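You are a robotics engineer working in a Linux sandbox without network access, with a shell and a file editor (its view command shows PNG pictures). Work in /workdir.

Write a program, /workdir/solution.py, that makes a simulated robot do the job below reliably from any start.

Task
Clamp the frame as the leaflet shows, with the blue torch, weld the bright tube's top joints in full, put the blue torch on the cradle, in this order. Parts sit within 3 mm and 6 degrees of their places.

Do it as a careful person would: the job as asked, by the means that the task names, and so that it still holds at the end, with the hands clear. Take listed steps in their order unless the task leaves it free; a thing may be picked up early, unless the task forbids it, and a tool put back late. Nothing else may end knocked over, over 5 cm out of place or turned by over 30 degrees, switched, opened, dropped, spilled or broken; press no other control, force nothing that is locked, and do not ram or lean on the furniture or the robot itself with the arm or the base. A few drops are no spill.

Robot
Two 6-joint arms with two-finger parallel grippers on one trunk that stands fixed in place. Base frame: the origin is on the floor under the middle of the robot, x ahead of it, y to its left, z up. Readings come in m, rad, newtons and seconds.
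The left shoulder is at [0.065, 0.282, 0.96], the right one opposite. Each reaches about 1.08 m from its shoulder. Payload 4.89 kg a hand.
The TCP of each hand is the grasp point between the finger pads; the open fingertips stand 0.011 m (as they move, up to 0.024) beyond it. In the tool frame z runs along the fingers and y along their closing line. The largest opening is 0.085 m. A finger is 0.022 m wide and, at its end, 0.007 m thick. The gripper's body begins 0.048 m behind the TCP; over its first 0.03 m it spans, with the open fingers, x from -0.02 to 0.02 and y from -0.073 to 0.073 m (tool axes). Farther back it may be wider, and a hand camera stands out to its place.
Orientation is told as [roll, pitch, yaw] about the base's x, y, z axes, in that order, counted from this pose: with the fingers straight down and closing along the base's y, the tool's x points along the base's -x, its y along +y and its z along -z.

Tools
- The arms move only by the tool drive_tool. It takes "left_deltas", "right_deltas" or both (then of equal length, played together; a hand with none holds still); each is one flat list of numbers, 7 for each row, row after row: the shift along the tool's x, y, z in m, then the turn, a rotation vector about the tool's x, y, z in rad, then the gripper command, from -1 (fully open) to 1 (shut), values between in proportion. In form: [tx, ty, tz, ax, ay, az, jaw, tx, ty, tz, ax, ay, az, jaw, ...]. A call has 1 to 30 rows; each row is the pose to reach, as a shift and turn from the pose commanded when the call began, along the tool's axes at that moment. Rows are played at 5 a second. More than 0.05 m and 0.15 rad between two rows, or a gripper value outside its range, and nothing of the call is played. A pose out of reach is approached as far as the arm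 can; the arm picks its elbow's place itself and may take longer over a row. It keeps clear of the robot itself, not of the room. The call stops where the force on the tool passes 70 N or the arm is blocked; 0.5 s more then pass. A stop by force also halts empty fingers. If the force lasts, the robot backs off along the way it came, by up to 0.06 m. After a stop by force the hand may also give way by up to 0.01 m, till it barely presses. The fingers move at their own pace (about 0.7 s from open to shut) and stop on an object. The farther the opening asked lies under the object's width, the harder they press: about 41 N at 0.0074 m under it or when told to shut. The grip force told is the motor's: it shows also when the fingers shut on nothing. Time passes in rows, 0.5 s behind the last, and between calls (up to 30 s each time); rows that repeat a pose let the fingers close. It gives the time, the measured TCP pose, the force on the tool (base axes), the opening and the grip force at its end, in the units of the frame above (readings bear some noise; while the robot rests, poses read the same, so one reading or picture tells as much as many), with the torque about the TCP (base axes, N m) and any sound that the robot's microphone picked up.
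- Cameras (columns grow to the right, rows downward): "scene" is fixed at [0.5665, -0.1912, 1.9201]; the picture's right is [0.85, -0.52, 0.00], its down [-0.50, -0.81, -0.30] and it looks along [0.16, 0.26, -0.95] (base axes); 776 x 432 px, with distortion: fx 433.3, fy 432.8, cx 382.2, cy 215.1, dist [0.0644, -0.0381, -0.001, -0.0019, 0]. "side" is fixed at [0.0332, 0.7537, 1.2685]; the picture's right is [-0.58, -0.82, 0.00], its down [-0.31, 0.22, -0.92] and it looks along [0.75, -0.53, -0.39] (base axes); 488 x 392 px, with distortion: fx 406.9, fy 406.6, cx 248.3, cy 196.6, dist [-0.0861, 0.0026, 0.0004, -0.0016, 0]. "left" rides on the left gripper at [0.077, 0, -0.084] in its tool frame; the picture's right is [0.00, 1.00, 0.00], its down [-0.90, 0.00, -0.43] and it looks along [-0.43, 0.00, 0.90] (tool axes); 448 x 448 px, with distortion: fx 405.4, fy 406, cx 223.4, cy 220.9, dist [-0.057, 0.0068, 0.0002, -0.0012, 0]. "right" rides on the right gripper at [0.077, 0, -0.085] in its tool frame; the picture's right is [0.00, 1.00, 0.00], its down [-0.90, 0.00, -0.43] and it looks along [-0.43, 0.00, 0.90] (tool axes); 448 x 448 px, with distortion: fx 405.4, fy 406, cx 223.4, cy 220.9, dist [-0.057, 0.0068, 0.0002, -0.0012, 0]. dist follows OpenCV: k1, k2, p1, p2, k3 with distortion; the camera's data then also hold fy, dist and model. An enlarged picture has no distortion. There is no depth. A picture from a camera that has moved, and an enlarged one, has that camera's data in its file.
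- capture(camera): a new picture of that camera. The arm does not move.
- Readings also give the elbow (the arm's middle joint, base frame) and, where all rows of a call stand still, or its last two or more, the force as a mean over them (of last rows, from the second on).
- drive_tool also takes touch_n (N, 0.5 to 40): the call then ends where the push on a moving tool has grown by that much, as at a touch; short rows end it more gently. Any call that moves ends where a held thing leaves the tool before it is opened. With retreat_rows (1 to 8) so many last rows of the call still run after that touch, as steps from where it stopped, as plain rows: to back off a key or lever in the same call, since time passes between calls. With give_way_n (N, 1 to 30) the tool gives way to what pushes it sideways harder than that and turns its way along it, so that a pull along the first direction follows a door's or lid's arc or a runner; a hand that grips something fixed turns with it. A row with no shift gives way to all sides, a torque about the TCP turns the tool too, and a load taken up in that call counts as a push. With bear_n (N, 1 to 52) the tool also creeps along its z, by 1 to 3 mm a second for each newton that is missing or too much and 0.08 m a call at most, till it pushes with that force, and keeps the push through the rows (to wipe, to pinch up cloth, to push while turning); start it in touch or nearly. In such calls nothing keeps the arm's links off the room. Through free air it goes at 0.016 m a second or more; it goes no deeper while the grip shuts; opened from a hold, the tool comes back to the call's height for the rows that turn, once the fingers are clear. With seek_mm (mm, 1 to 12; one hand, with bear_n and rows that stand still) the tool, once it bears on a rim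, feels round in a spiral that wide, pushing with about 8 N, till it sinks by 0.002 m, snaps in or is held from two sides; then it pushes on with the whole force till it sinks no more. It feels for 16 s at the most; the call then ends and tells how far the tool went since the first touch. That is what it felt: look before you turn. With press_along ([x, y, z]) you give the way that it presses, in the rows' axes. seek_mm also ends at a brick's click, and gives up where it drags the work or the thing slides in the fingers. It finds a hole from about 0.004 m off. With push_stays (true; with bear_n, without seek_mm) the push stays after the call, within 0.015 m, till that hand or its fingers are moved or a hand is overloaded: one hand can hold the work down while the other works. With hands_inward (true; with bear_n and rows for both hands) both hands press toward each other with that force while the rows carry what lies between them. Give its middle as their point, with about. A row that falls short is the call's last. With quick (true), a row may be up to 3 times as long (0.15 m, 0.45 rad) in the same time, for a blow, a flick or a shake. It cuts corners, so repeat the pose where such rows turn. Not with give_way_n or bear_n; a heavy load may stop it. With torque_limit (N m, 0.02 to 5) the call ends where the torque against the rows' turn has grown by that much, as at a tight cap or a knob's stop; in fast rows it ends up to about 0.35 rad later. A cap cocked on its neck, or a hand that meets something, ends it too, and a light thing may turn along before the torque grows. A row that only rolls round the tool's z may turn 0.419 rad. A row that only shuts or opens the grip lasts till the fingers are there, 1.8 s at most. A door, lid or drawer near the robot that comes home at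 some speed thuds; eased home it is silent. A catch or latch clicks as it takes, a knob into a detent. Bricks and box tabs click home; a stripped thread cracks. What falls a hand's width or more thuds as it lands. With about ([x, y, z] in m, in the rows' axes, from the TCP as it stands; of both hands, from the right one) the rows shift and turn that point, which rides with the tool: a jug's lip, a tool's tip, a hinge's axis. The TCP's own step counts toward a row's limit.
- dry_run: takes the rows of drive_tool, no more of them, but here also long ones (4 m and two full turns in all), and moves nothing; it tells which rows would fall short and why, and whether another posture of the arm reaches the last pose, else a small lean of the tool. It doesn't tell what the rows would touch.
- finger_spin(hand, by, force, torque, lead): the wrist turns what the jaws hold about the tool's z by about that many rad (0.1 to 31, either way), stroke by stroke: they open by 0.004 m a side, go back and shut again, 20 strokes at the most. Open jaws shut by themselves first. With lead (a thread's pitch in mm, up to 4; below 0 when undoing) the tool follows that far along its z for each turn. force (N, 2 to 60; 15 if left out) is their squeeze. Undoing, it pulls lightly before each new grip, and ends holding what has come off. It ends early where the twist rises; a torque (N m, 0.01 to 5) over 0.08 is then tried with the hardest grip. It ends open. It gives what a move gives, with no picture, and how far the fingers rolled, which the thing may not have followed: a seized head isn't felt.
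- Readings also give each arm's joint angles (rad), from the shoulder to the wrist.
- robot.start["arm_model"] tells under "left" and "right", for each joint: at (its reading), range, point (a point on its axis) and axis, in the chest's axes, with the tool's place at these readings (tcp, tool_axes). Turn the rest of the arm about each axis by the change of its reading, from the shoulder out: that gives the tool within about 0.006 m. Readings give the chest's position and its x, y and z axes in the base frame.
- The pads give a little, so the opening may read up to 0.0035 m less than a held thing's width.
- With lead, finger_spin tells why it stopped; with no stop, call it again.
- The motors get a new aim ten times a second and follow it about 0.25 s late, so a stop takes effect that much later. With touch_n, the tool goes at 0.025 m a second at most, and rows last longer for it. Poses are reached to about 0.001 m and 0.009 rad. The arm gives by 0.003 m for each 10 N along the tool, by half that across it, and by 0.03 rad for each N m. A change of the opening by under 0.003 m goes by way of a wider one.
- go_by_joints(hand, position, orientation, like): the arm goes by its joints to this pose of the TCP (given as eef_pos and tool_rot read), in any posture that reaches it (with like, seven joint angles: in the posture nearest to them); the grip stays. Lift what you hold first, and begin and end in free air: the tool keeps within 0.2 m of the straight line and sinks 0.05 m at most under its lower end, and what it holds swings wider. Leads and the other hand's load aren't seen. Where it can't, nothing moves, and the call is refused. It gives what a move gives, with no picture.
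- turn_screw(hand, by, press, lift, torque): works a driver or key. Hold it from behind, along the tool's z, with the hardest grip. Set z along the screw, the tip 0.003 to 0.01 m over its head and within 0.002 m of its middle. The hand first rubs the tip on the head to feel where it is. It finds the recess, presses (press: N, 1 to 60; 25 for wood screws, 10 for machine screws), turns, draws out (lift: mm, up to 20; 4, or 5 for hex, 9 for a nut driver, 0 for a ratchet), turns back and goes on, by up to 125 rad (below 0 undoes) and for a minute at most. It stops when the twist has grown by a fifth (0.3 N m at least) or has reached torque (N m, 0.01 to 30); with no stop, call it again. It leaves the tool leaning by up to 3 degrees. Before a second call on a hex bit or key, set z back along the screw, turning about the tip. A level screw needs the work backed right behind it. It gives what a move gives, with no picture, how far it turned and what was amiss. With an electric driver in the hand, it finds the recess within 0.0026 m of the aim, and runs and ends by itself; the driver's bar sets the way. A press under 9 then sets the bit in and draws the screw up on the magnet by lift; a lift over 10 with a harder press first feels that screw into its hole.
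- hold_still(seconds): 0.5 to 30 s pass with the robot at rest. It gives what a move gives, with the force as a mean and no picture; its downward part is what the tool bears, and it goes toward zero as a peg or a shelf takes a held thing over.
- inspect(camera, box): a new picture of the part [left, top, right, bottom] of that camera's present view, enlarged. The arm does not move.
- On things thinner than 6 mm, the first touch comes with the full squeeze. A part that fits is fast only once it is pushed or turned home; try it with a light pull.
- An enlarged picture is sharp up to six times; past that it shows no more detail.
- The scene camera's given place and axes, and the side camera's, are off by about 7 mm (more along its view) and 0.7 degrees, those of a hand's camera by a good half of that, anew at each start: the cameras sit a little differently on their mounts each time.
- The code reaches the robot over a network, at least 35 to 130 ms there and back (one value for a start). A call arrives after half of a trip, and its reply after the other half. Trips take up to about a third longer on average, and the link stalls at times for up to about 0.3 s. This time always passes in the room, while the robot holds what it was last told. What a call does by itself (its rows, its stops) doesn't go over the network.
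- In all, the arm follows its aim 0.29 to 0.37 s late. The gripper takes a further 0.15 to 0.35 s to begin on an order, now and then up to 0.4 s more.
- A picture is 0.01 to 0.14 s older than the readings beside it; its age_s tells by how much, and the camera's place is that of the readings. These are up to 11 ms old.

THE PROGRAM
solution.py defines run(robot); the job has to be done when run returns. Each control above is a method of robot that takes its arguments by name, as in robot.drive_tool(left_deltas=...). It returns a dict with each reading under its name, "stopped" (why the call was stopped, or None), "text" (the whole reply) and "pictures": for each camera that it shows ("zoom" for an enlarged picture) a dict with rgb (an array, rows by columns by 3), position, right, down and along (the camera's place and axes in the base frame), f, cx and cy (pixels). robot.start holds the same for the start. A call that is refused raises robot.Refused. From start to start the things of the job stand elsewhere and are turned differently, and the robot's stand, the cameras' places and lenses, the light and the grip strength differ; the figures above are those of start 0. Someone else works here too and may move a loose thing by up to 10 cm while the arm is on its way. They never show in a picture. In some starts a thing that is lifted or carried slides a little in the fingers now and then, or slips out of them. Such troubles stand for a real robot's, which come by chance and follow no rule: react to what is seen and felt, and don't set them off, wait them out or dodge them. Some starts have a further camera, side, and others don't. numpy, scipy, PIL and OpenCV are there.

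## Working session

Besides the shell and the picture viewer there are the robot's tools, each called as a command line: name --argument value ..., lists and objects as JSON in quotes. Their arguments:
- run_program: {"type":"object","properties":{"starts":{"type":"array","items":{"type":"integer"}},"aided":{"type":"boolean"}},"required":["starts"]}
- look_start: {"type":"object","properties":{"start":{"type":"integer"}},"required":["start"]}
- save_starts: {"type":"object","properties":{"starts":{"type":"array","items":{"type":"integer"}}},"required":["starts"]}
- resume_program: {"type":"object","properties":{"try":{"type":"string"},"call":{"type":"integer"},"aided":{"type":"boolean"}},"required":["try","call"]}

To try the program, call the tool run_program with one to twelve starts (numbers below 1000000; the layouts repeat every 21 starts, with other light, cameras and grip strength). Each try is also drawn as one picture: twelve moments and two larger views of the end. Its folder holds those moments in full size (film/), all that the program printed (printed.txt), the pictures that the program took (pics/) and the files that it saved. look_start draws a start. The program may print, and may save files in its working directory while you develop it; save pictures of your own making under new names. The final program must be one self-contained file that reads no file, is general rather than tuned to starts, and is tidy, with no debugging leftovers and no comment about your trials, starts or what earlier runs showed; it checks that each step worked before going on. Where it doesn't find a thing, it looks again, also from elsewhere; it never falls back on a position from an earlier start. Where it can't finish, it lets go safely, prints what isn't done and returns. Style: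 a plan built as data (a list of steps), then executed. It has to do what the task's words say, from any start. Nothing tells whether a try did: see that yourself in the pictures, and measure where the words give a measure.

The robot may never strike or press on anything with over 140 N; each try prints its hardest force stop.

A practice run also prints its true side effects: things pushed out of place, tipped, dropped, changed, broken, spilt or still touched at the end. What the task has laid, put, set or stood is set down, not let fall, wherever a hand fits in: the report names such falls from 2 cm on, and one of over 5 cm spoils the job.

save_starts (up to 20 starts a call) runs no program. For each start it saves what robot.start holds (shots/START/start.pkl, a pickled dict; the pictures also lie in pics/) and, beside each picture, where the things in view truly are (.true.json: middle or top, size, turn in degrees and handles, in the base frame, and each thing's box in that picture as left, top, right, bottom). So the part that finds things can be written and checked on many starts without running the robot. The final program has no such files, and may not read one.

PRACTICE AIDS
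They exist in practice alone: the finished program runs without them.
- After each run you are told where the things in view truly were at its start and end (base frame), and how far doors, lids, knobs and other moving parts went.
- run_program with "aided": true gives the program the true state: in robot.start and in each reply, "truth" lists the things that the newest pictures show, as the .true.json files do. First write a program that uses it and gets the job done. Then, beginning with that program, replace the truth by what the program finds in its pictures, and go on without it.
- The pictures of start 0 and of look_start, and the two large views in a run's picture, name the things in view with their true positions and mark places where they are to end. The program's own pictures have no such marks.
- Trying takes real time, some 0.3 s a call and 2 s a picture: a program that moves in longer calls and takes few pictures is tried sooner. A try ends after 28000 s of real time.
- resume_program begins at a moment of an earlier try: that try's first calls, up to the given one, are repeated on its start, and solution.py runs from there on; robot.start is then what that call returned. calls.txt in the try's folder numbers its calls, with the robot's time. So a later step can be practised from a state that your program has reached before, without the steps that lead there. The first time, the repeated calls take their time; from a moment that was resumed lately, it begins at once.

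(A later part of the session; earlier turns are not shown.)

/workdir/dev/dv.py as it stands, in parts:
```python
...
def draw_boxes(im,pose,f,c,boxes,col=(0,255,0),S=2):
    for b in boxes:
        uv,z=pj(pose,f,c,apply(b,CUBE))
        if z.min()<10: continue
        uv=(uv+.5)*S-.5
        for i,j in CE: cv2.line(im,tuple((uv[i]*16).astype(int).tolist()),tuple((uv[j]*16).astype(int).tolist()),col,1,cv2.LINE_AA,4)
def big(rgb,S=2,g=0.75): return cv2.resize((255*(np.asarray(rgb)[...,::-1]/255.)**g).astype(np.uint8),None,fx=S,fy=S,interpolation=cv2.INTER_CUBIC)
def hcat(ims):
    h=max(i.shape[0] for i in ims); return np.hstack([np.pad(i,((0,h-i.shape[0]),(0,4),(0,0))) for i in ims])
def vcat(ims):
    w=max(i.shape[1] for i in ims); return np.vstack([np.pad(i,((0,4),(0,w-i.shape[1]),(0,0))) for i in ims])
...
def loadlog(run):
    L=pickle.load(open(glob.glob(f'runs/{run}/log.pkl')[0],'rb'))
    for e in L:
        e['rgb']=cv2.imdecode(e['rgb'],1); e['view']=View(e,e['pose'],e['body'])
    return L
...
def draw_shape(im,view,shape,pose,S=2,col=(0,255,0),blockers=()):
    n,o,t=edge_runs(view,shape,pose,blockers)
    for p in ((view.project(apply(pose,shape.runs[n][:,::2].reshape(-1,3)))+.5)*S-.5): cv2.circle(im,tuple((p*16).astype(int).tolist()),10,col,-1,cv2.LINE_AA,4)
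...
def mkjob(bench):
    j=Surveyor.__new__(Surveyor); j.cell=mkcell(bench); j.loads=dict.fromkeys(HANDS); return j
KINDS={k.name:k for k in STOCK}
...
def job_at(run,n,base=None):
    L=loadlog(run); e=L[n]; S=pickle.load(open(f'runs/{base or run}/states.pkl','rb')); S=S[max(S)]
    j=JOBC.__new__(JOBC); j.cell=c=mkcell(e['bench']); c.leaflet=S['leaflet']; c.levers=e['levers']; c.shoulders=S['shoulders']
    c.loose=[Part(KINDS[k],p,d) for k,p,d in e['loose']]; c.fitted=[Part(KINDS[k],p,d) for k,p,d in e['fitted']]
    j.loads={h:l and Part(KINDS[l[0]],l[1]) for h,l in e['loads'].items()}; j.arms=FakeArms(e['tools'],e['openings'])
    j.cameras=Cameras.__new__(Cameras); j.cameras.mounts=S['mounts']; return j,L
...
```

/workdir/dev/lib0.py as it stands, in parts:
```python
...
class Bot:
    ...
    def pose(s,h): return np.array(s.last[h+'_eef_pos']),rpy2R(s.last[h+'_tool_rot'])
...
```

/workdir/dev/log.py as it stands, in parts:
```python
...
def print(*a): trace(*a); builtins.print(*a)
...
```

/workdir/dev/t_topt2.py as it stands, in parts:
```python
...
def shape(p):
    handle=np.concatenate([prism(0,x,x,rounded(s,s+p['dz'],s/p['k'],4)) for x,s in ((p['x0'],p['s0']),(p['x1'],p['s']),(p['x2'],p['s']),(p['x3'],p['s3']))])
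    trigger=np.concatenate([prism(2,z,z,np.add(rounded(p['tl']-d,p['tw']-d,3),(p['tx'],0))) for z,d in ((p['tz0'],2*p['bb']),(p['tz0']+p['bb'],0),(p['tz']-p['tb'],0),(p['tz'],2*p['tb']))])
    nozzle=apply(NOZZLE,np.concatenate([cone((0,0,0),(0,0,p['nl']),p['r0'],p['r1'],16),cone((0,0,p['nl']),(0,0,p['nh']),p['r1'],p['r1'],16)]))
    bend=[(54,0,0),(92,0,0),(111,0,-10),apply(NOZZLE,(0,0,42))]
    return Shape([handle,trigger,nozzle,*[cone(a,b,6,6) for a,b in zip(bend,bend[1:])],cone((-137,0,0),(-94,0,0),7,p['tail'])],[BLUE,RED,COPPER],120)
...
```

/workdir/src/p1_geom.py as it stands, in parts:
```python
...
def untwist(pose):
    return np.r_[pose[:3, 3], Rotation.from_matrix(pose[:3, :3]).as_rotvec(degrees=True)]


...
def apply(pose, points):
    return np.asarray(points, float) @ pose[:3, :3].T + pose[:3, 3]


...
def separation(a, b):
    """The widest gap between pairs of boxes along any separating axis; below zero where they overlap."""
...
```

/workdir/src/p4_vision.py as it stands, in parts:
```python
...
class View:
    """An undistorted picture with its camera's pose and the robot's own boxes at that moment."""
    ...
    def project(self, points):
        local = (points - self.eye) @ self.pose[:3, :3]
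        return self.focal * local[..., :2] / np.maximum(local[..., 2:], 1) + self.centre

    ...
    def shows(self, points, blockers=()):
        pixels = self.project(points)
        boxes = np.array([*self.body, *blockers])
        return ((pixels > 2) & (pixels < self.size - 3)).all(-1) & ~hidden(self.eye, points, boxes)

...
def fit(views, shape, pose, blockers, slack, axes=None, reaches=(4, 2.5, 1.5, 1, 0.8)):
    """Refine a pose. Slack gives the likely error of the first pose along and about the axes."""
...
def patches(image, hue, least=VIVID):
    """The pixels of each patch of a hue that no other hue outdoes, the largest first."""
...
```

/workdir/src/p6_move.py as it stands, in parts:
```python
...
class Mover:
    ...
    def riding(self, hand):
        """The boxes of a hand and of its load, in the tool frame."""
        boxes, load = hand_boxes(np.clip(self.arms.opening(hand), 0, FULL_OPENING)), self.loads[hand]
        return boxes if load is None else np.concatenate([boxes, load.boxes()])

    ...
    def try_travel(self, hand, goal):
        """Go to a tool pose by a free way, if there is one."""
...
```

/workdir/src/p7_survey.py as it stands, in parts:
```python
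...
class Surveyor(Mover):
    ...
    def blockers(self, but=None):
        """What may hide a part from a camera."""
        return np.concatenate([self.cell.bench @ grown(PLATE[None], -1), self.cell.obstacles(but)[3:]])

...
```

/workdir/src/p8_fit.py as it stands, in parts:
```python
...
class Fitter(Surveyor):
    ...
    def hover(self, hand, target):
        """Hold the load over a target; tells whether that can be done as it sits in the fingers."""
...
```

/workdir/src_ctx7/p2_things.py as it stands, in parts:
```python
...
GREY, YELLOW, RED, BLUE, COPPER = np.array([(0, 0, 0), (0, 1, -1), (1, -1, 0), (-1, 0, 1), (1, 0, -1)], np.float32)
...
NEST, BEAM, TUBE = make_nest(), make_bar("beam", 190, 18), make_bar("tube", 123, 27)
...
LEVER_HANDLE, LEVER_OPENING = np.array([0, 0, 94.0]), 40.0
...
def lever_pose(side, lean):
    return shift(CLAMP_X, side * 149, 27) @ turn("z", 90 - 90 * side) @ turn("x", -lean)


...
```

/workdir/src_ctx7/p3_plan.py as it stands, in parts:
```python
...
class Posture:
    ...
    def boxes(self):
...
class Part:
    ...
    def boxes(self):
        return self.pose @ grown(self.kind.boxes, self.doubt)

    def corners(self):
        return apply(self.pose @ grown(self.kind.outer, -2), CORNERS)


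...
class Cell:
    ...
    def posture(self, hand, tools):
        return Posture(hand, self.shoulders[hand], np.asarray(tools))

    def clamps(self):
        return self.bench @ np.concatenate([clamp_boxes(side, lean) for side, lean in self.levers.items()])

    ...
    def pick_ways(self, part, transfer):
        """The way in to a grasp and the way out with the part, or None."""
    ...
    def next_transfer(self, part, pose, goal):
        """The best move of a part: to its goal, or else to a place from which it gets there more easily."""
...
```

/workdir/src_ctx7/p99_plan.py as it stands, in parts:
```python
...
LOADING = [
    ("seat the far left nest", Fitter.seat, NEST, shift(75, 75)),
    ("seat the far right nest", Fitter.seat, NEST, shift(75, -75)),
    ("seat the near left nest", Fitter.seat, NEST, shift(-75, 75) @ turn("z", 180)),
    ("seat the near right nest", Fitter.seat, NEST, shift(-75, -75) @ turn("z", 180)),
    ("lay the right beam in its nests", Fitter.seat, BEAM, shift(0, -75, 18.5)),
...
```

View /workdir/m1.png

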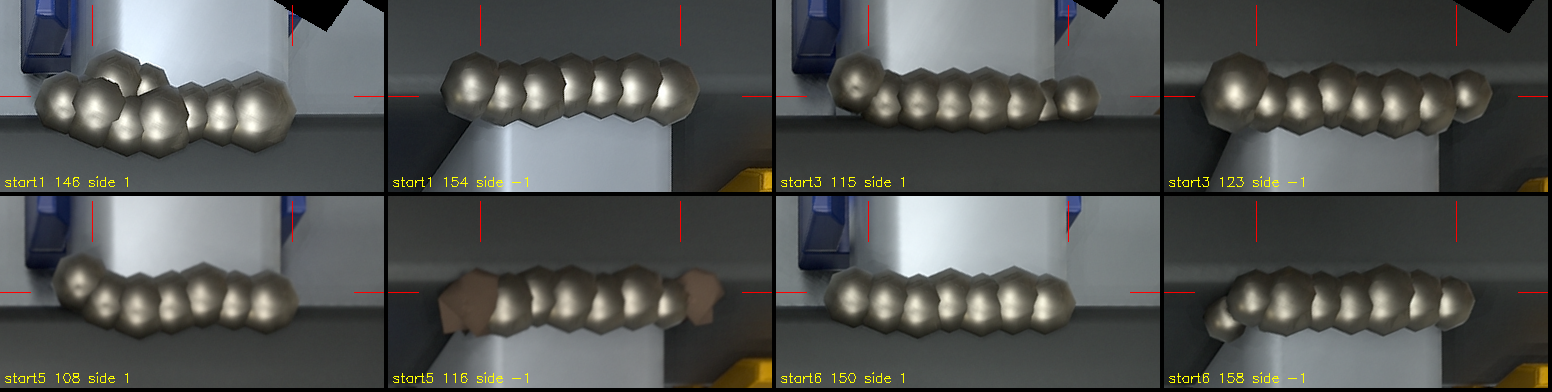

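```bash
cd /workdir && for s in 11 12 13 14 15 16 17 18; do echo $s $(grep -A4 "== 8" runs/026_start$s/trace.txt | grep "unmoved" | cut -c11-60) $(grep -B6 "== 8" runs/026_start$s/trace.txt | grep "lowered" | cut -d'[' -f3); done
cat > dev/t_x.py <<'E'
exec(open('dev/dv.py').read())
np.set_printoptions(precision=1)
for s in range(11,19):
    run=f'026_start{s}'; L=pickle.load(open(f'runs/{run}/log.pkl','rb')); S=pickle.load(open(f'runs/{run}/states.pkl','rb'))
    out=[]
    for n,e in enumerate(L):
        if e['camera']=='scene' and e['tag'] in('take the torch','lay the torch on its cradle'):
            j=mkjob(e['bench']); j.cell.levers=e['levers']; j.cell.fitted=[Part(KINDS[k],p,d) for k,p,d in e['fitted']]; v=View(dict(e,rgb=cv2.imdecode(e['rgb'],1)),e['pose'],e['body'])
            tube=[p for p in j.cell.fitted if p.kind is TUBE][0]
            if v.shows(tube.corners()).mean()>.9:
                f=fit([v],TUBE.shape,tube.pose,j.blockers(tube),(1,1,.5,1,1,1),reaches=(1.5,1,.8)); out.append(f"{n} {f.support:.2f} {apply(inv(e['bench']),f.pose[:3,3])}")
    print(s,out)
E
timeout 300 python3 dev/t_x.py
```

```text
11 beam 0.91 361 [ 0.22 -0.11 0.02 0.43 0.44 -0.1 beam 0.87 391 [ 0.28 -0.36 0.01 0.21 0.37 0.0 -0.08 0.18 0.71]
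12 beam 0.93 452 [0.42 0.6 0.02 0.21 0.23 0.17] beam 0.97 354 [-0.18 -0.26 -0.02 -0.21 0.06 -0.1 0.54 0.57 0.21]
13 beam 0.89 403 [-0.92 -0.62 -0.1 0.89 0.18 0.1 beam 0.84 363 [0.1 0.81 0.03 0.1 0.09 0.05] 0.12 1.55 -0.15]
14 beam 0.87 422 [ 0.76 0.7 0.07 -0.01 0.13 -0.1 beam 0.94 352 [-0.24 0.22 -0. -0.69 0.07 0.1 -0.64 -0.12 1.02]
15 beam 0.89 352 [-0.73 -1.05 0.02 -0.23 0.08 -0.0 beam 0.85 381 [ 0.49 -0.83 -0.01 -0.09 0.37 0.0 -0.1 -1.44 0.12]
16 beam 0.9 473 [-0.97 -0.09 -0.08 -1.58 -0.07 0.05 beam 0.85 473 [ 0.01 0.21 -0. 0.76 -0.04 -0.0 0.46 -0.98 0.67]
17 beam 0.91 352 [-0.05 -0.56 0. -0.21 0.21 -0.0 beam 0.84 365 [ 1. 0.53 -0.04 -0.24 0.4 -0.1 0.03 1.59 0.22]
18 beam 0.86 473 [-0.33 -0.24 0.03 0.09 -0.77 -0.1 beam 0.87 493 [ 0.89 -0.03 0.05 0.97 0.47 -0.1 tube 0.85 320 [ 0.04 -0.3 0.13 1.62 0.02 -0.2 0.46 -0.38 0.29]
11 ['117 0.80 [24.4  0.2 18.5]', '149 0.82 [24.3 -0.4 18.5]']
12 ['106 0.84 [24.3 -0.  18.4]', '107 0.83 [24.4  0.3 18.5]', '130 0.74 [24.2  0.6 18.4]', '131 0.68 [25.   0.6 18.5]']
13 ['119 0.69 [24.   1.7 18.4]', '120 0.74 [24.1  1.9 18.4]', '121 0.69 [23.9  1.9 18.4]', '143 0.81 [24.1 -1.1 18.3]', '144 0.84 [24.  -0.8 18.3]', '145 0.84 [24.  -1.  18.3]']
14 ['96 0.88 [23.7  0.3 18.4]', '97 0.83 [23.8  0.3 18.4]', '98 0.84 [23.8  0.4 18.4]', '120 0.76 [23.7 -0.5 18.3]', '121 0.79 [23.7  0.  18.3]', '122 0.72 [23.8  0.2 18.3]']
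15 ['108 0.74 [24.8 -1.  18.6]', '109 0.73 [24.1 -1.  18.5]', '132 0.73 [25.  -0.  18.5]', '133 0.67 [24.2 -0.3 18.5]']
16 ['93 0.68 [24.5 -0.  18.5]', '94 0.74 [24.6 -0.  18.5]', '95 0.76 [24.6 -0.  18.5]', '117 0.66 [24.6  0.1 18.4]', '118 0.72 [24.6  0.3 18.4]', '119 0.75 [24.6  0.2 18.4]']
17 ['106 0.73 [24.7  0.9 18.4]', '107 0.73 [24.4  0.8 18.4]', '130 0.76 [24.6  0.8 18.3]', '131 0.73 [24.3  0.6 18.3]']
18 ['94 0.75 [25.6 -0.1 18.6]', '95 0.65 [24.4  0.1 18.5]', '118 0.79 [25.7  0.1 18.5]', '119 0.70 [24.4  0.  18.4]']
```

```bash
cd /workdir && python3 - <<'E'
exec(open('dev/dv.py').read())
j,L=job_at('026_start20',-1); print(len(L),[(n,e['camera'],e['t']) for n,e in enumerate(L)][-5:])
e=L[-1]; print(untwist(inv(e['bench'])@e['tools']['left']), untwist(e['loads']['left'][1]))
ims=[]
for n in (-2,-1):
    e=L[n]; im=big(e['rgb'],1.1); ims.append(im)
    if e['loads']['left']: draw_shape(im,e['view'],BEAM.shape,e['tools']['left']@e['loads']['left'][1],1.1)
f=sorted(glob.glob('runs/026_start20/film/*')); print(f[-4:])
im=cv2.imread('runs/026_start20/film.png'); print(im.shape)
h=im.shape[0]
cv2.imwrite('m1.png',vcat([hcat(ims),im[int(h*.58):]]))
E
tail -12 runs/026_start20/calls.txt | cut -c1-200
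```

```text
83 [(78, 'scene', 518.9), (79, 'left', 525.4), (80, 'left', 528.6), (81, 'left', 541.0), (82, 'left', 555.3)]
[-16.5  -1.2  61.9 179.1  -0.4  15.7] [   0.     0.    18.1 -179.3   -0.   -15.7]
['runs/026_start20/film/08_334s.png', 'runs/026_start20/film/09_395s.png', 'runs/026_start20/film/10_493s.png', 'runs/026_start20/film/11_555s.png']
(1000, 1280, 3)
222 528.6 s drive_tool
223 528.6 s inspect
224 534.1 s drive_tool
225 539.5 s drive_tool
226 541.0 s drive_tool
227 541.0 s inspect
228 543.7 s drive_tool
229 545.5 s drive_tool
230 547.4 s drive_tool
231 548.8 s drive_tool
232 555.3 s drive_tool
233 555.3 s inspect
```

View /workdir/m1.png

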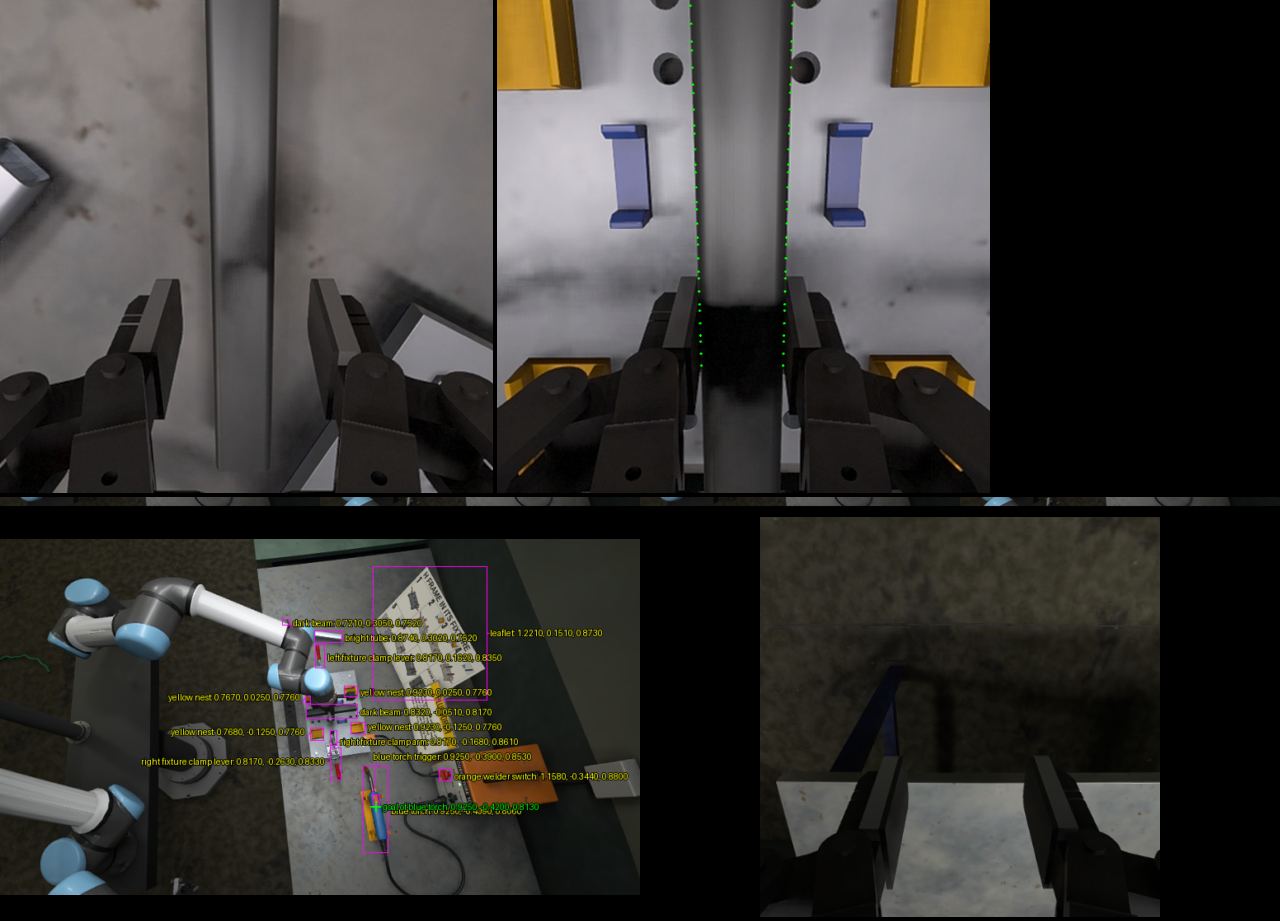

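```bash
cd /workdir && cat > dev/t_x.py <<'E'
exec(open('dev/dv.py').read())
np.set_printoptions(precision=1)
L=loadlog('026_start20'); leans=np.arange(50,70,.1)
for n,e in enumerate(L):
    if e['camera']=='scene' and n>15:
        v=e['view']; swing=np.array([apply(e['bench']@lever_pose(1,l),LEVER_HANDLE) for l in leans])
        if v.shows(swing).all():
            best=min(((norm(v.project(swing)-p.mean(0),axis=1)) for p in patches(v.image,RED)[:4]),key=min)
            print(n,e['tag'],e['t'],round(leans[best.argmin()],1),round(best.min(),1))
E
timeout 300 python3 dev/t_x.py; grep -v "unmoved\|off aim" runs/026_start20/trace.txt | grep -A100 "== 1" | cut -c1-170 | head -50
```

```text
18 seat the far left nest 60.9 59.8 0.2
25 seat the far left nest 141.3 59.8 0.2
35 seat the far right nest 224.7 59.8 0.1
42 seat the far right nest 275.3 59.8 0.1
52 seat the near left nest 343.5 59.8 0.1
61 seat the near right nest 410.7 59.8 0.1
68 seat the near right nest 462.3 59.8 0.1
78 lay the right beam in its nests 518.9 59.7 0.1
== 1 seat the far left nest   call 29 view 16 t 61 real 118
   nest [174.57 -48.99 -11.  ] 0.79 0.78 1.01
   nest [-144.58  194.89  -11.  ] 0.79 0.74 0.95
   nest [ -96.41 -241.69  -11.  ] 0.75 0.74 0.85
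   nest [  -7.59 -273.3   -11.  ] 0.74 0.77 0.89
   tube [ 28.72 351.06 -19.5 ] 0.81 0.87 339
   beam [ 93.65 237.91 -19.5 ] 0.83 0.9 486
   beam [-124.28  354.94  -19.5 ] 0.83 0.93 519
   beam [ 93.65 237.91 -19.5 ] 0.83 0.9 486
   examine nest 0.88 1093 [ 0.37 -0.39  0.67 -1.62 -2.09  0.71] [ -94.4  -245.36  -20.81]
  transfer right stage 2.6 36.2 52.2 [   5.99    0.     26.94 -179.32   -0.     15.69]
  grip 38.0 [-0.5  0.  -0.2] [0.02, 0.0, -0.01] [-0.35  0.38  0.27 -0.02 -0.22 -0.01]
  load 1 0.75 542 [-0.29  0.97  3.44  3.95 -0.28 -0.28] [0.22 0.06 0.28 0.43 0.32 0.19]
  above [ 0.02 -0.1   0.2 ] [-1.34  0.61 15.61] [-0.1  0.2 -1. ]
  lowered True [ 0.12 -0.04 -0.26] [-0.64 -0.59 -1.39] [-0.2 -0.1  1.3] [0.03, 0.05, 0.0]
   examine nest 0.77 1261 [ 1.75  1.6   1.77  0.19 -0.32 -0.16] [-12.33  -1.24  11.39]
  transfer left final 2.0 36.2 52.2 [ -0.51   0.    29.89 179.32   0.    15.69]
  grip 36.2 [-0.1  0.9  0.1] [0.03, 0.01, -0.04] [ 0.71 -1.36  0.81  0.35 -0.15 -0.07]
  load 2 0.78 824 [-0.74 -0.65 -1.04 -1.83 -0.02  0.01] [0.07 0.05 0.08 0.26 0.23 0.16]
  above [-0.05 -0.   -0.14] [ 0.07 -0.55 15.94] [-0.9 -0.4 -1.5]
  lowered True [-0.22 -0.06  0.3 ] [0.27 0.45 0.74] [-0.4 -0.9  0.2] [-0.05, -0.01, 0.01]
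  check 0.81 968 [ 0.26 -0.05 -0.27  0.12  0.06  0.07]
== 2 seat the far right nest   call 81 view 33 t 208 real 442
   examine nest 0.9 1176 [-0.29 -1.58  0.28 -4.43  0.16 -0.4 ] [ -10.78 -270.24  -21.  ]
  transfer right stage 0.4 36.2 52.2 [   5.99    0.     26.94   -0.   -170.     -0.  ]
  grip 36.0 [-0.1  0.3 -0.1] [0.01, -0.01, 0.01] [-0.27  0.3  -0.53 -0.14  0.09 -0.07]
  load 1 0.93 597 [ 0.23 -0.47  0.51 -0.51 -0.99  0.09] [0.15 0.05 0.2  0.35 0.54 0.19]
  above [ 0.01  0.02 -0.13] [-0.15 -0.69 16.32] [-0.1 -0.4 -1.7]
  lowered True [ 0.01  0.02 -0.13] [-0.35 -0.39  0.22] [0.  1.2 0.1] [0.0, 0.0, -0.01]
   examine nest 0.76 1261 [-0.26  0.06  0.04  0.08 -0.11  0.2 ] [ -50.28 -360.13  -20.74]
  transfer right final 1.1 36.2 52.2 [ -0.51   0.    29.89 179.32   0.    15.69]
  grip 36.1 [ 0.2 -0.2  0.4] [0.01, 0.04, 0.02] [ 0.12  0.66  0.06 -0.03  0.15 -0.2 ]
  load 2 0.79 845 [-0.78 -0.01  0.12  0.31 -0.23  0.06] [0.06 0.05 0.08 0.25 0.22 0.16]
  above [-0.19 -0.19 -0.22] [ 0.35  0.24 15.87] [-0.7  0.2 -1.6]
  lowered True [ 0.03 -0.08 -0.29] [ 0.05  0.24 -0.03] [-0.7  0.4  0.9] [-0.04, -0.02, -0.01]
  check 0.81 981 [-0.31  0.52  0.32  0.07  0.01  0.05]
== 3 seat the near left nest   call 132 view 50 t 326 real 639
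   examine nest 0.87 1127 [ 0.45 -2.41 -1.02 -2.45 -0.81  0.58] [-141.32  191.14  -21.19]
  transfer left final 3.0 36.2 45.2 [  3.    0.   36.2   0.  180.    0. ]
  grip 36.2 [0.1 0.7 0.2] [0.01, 0.0, 0.0] [ 0.33 -0.5  -0.04  0.03 -0.11  0.17]
  load 2 0.7 1053 [ 0.33 -0.32 -0.57 -0.57 -0.96 -0.25] [0.09 0.04 0.13 0.31 0.39 0.14]
  above [ 0.11 -0.24  0.2 ] [-0.71 -0.77 16.09] [ 0.4  1.  -1.5]
  lowered True [ 0.12  0.67 -0.27] [ 0.59 -0.47  0.79] [-0.3 -0.2  1.1] [-0.01, 0.04, 0.01]
  check 0.86 623 [ 0.23 -0.17 -1.21  0.12  0.11 -0.04]
== 4 seat the near right nest   call 164 view 59 t 403 real 767
   examine nest 0.9 1091 [ 0.51 -0.04  0.64 -0.44 -0.51 -0.27] [174.16 -46.43 -20.94]
  transfer right stage 7.3 5.0 15.0 [   7.83  -15.6    36.51   -0.   -160.     -0.  ]
  grip 5.4 [ 0.   0.7 -0.5] [-0.02, 0.04, 0.0] [-1.02  0.06  0.01  0.15 -0.04  0.04]
  load 1 0.85 387 [ 1.06 -0.27 -0.69  0.28  0.27  0.21] [0.21 0.1  0.38 0.36 0.68 0.28]
  above [ 0.11  0.01 -0.15] [-0.81 -1.53 16.2 ] [ 0.5 -1.2 -1.1]
```

```bash
cd /workdir && cat > dev/t_x.py <<'E'
exec(open('dev/dv.py').read())
np.set_printoptions(precision=0)
j,L=job_at('026_start20',81); c=j.cell; B=inv(c.bench)
for n in (79,80,81): print(n,untwist(B@L[n]['tools']['left']))
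part=min(c.loose,key=lambda p:norm(apply(B,p.centre)[:2]-(94,237)))
goal=c.bench@LOADING[4][3]; t=c.next_transfer(part,part.pose,goal); print(t.hand,t.final,untwist(t.grasp),untwist(B@t.target))
wi,wo=c.pick_ways(part,t); c.loose.remove(part); j.loads['left']=Part(BEAM,inv(t.grasp)); j.arms.aims['left']=wo[-1]; j.arms.asked['left']=25
print([untwist(B@w) for w in wo]); j.hover('left',t.target)
cl=c.clamps()
for h,tr in j.arms.tracks:
    for T in tr:
        bx=np.concatenate([T@j.riding('left'),c.posture('left',T).boxes()])
        d=np.array([[separation(a[None],b[None])[0] for b in cl] for a in bx]); i=np.unravel_index(d.argmin(),d.shape)
        print(untwist(B@T),round(d.min()),i[0],i[1])
E
timeout 300 python3 dev/t_x.py
```

```text
79 [ 31. 298. 129.  43. 163. -15.]
80 [ 32. 183. 127. -43. 163.  15.]
81 [  89.  234.   43. -172.  -43.  -15.]
left False [ -3.   0.  18. 179.   0.  16.] [-14.   0.  12.   0.   0.  -0.]
[array([  91.,  236.,   16., -172.,  -43.,  -15.]), array([  91.,  236.,   61., -172.,  -43.,  -15.])]
[  91.  236.   92. -172.  -43.  -15.] 19 15 5
[  91.  236.  122. -172.  -43.  -15.] 25 15 5
[  90.  236.  152. -172.  -43.  -15.] 48 15 5
[  90.  236.  182. -172.  -43.  -15.] 52 15 4
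[  90.  236.  212. -172.  -43.  -15.] 65 15 4
[  90.  236.  212. -172.  -43.  -15.] 65 15 4
[  90.  236.  212. -172.  -43.  -15.] 65 15 4
[  79.  212.  212. -173.  -39.  -15.] 59 15 3
[  69.  189.  212. -174.  -35.  -15.] 59 15 3
[  58.  165.  212. -175.  -31.  -15.] 59 15 3
[  48.  142.  212. -176.  -26.  -15.] 59 15 3
[  37.  118.  212. -177.  -22.  -15.] 59 15 3
[  37.  118.  212. -177.  -22.  -15.] 59 15 3
[  37.  118.  212. -177.  -22.  -15.] 59 15 3
[  26.   94.  212. -178.  -18.  -15.] 62 15 3
[  15.   71.  212. -178.  -13.  -15.] 66 15 3
[   5.   47.  212. -179.   -9.  -15.] 69 15 3
[  -6.   24.  212. -179.   -4.  -16.] 73 15 3
[ -17.    0.  212. -179.    0.  -16.] 84 2 3
[ -17.    0.  212. -179.    0.  -16.] 84 2 3
[ -17.    0.  212. -179.    0.  -16.] 84 2 3
[ -17.    0.  182. -179.    0.  -16.] 67 3 11
[ -17.    0.  152. -179.    0.  -16.] 60 4 4
[ -17.    0.  122. -179.    0.  -16.] 46 5 11
[ -17.    0.   92. -179.    0.  -16.] 34 8 10
[ -17.    0.   62. -179.    0.  -16.] 20 8 11
[ -17.    0.   62. -179.    0.  -16.] 20 8 11
```

```bash
cd /workdir && cat > dev/t_x.py <<'E'
exec(open('dev/dv.py').read())
np.set_printoptions(precision=0)
j,L=job_at('026_start20',78); c=j.cell; B=inv(c.bench); cl=c.clamps()
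for n in (79,80,81):
    j.arms.tracks=[]; j.arms.asked['left']=L[n]['openings']['left']; j.try_travel('left',L[n]['tools']['left']); print('to',n,j.arms.asked)
    for h,tr in j.arms.tracks:
        for T in tr:
            bx=np.concatenate([T@j.riding('left'),c.posture('left',T).boxes()])
            d=np.array([[separation(a[None],b[None])[0] for b in cl] for a in bx]); i=np.unravel_index(d.argmin(),d.shape)
            if d.min()<35: print(untwist(B@T),round(d.min()),i[0],i[1])
        print('-')
ims=[]
for n in (79,80):
    e=L[n]; im=big(e['rgb'],1.4); draw_boxes(im,e['pose'],e['f'],(e['cx']-.5,e['cy']-.5),cl,S=1.4); ims.append(im)
cv2.imwrite('m1.png',hcat(ims))
E
timeout 300 python3 dev/t_x.py; sed -n 214,228p runs/026_start20/calls.txt
```

```text
to 79 {'left': 42.7, 'right': 41.4}
-
to 80 {'left': 42.7, 'right': 41.4}
[ 31. 285. 129.  34. 166. -12.] 34 2 6
-
to 81 {'left': 41.0, 'right': 41.4}
[ 43. 193. 110.  10. 171.  18.] 31 8 3
[ 46. 195. 107.  21. 171.  18.] 24 8 3
[ 48. 197. 104.  32. 170.  18.] 18 8 3
[ 50. 199. 100.  42. 168.  18.] 19 8 3
[ 53. 201.  97.  53. 166.  18.] 18 8 4
[ 55. 203.  94.  64. 163.  18.] 16 8 4
[ 57. 205.  90.  74. 159.  18.] 19 8 4
[ 60. 207.  87.  84. 155.  18.] 21 8 4
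[ 62. 209.  83.  94. 149.  18.] 21 8 4
[ 64. 211.  80. 104. 143.  18.] 23 8 4
[ 66. 213.  77. 113. 137.  18.] 26 7 5
[ 69. 216.  73. 122. 130.  18.] 27 7 5
[ 71. 218.  70. 130. 122.  17.] 28 7 5
[ 73. 220.  67. 138. 114.  17.] 27 8 6
[  76.  222.   63. -145. -105.  -17.] 29 8 6
[  78.  224.   60. -151.  -95.  -17.] 26 8 6
[  80.  226.   57. -156.  -85.  -16.] 23 8 6
[  82.  228.   53. -161.  -75.  -16.] 28 8 6
-
214 508.5 s inspect
215 515.1 s drive_tool
216 518.9 s drive_tool
217 518.9 s inspect
218 519.0 s inspect
219 519.1 s inspect
220 525.4 s drive_tool
221 525.4 s inspect
222 528.6 s drive_tool
223 528.6 s inspect
224 534.1 s drive_tool
225 539.5 s drive_tool
226 541.0 s drive_tool
227 541.0 s inspect
228 543.7 s drive_tool
```

```bash
cd /workdir && ls && wc -l src/* && cat build.sh
```

```text
build.sh
dev
m1.png
m2.png
pics
runs
shots
sol_026.py
solution.py
src
src_ctx4
src_ctx6
src_ctx7
start0
tools_montage.py
   237 src/p1_geom.py
   174 src/p2_things.py
   478 src/p3_plan.py
   452 src/p4_vision.py
   107 src/p5_robot.py
    76 src/p6_move.py
   208 src/p7_survey.py
   204 src/p8_fit.py
    47 src/p8a_clamp.py
   183 src/p8b_weld.py
    46 src/p99_plan.py
  2212 total
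#!/bin/bash
# usage: build.sh            -> final program (trace lines stripped)
#        build.sh files...   -> dev program
cd /workdir
if [ $# -eq 0 ]; then cat src/p[0-9]*_*.py | grep -vE '^ *trace\(' > solution.py; else cat src/p[0-9]*_*.py "$@" > solution.py; fi
python3 -c "import solution"
```

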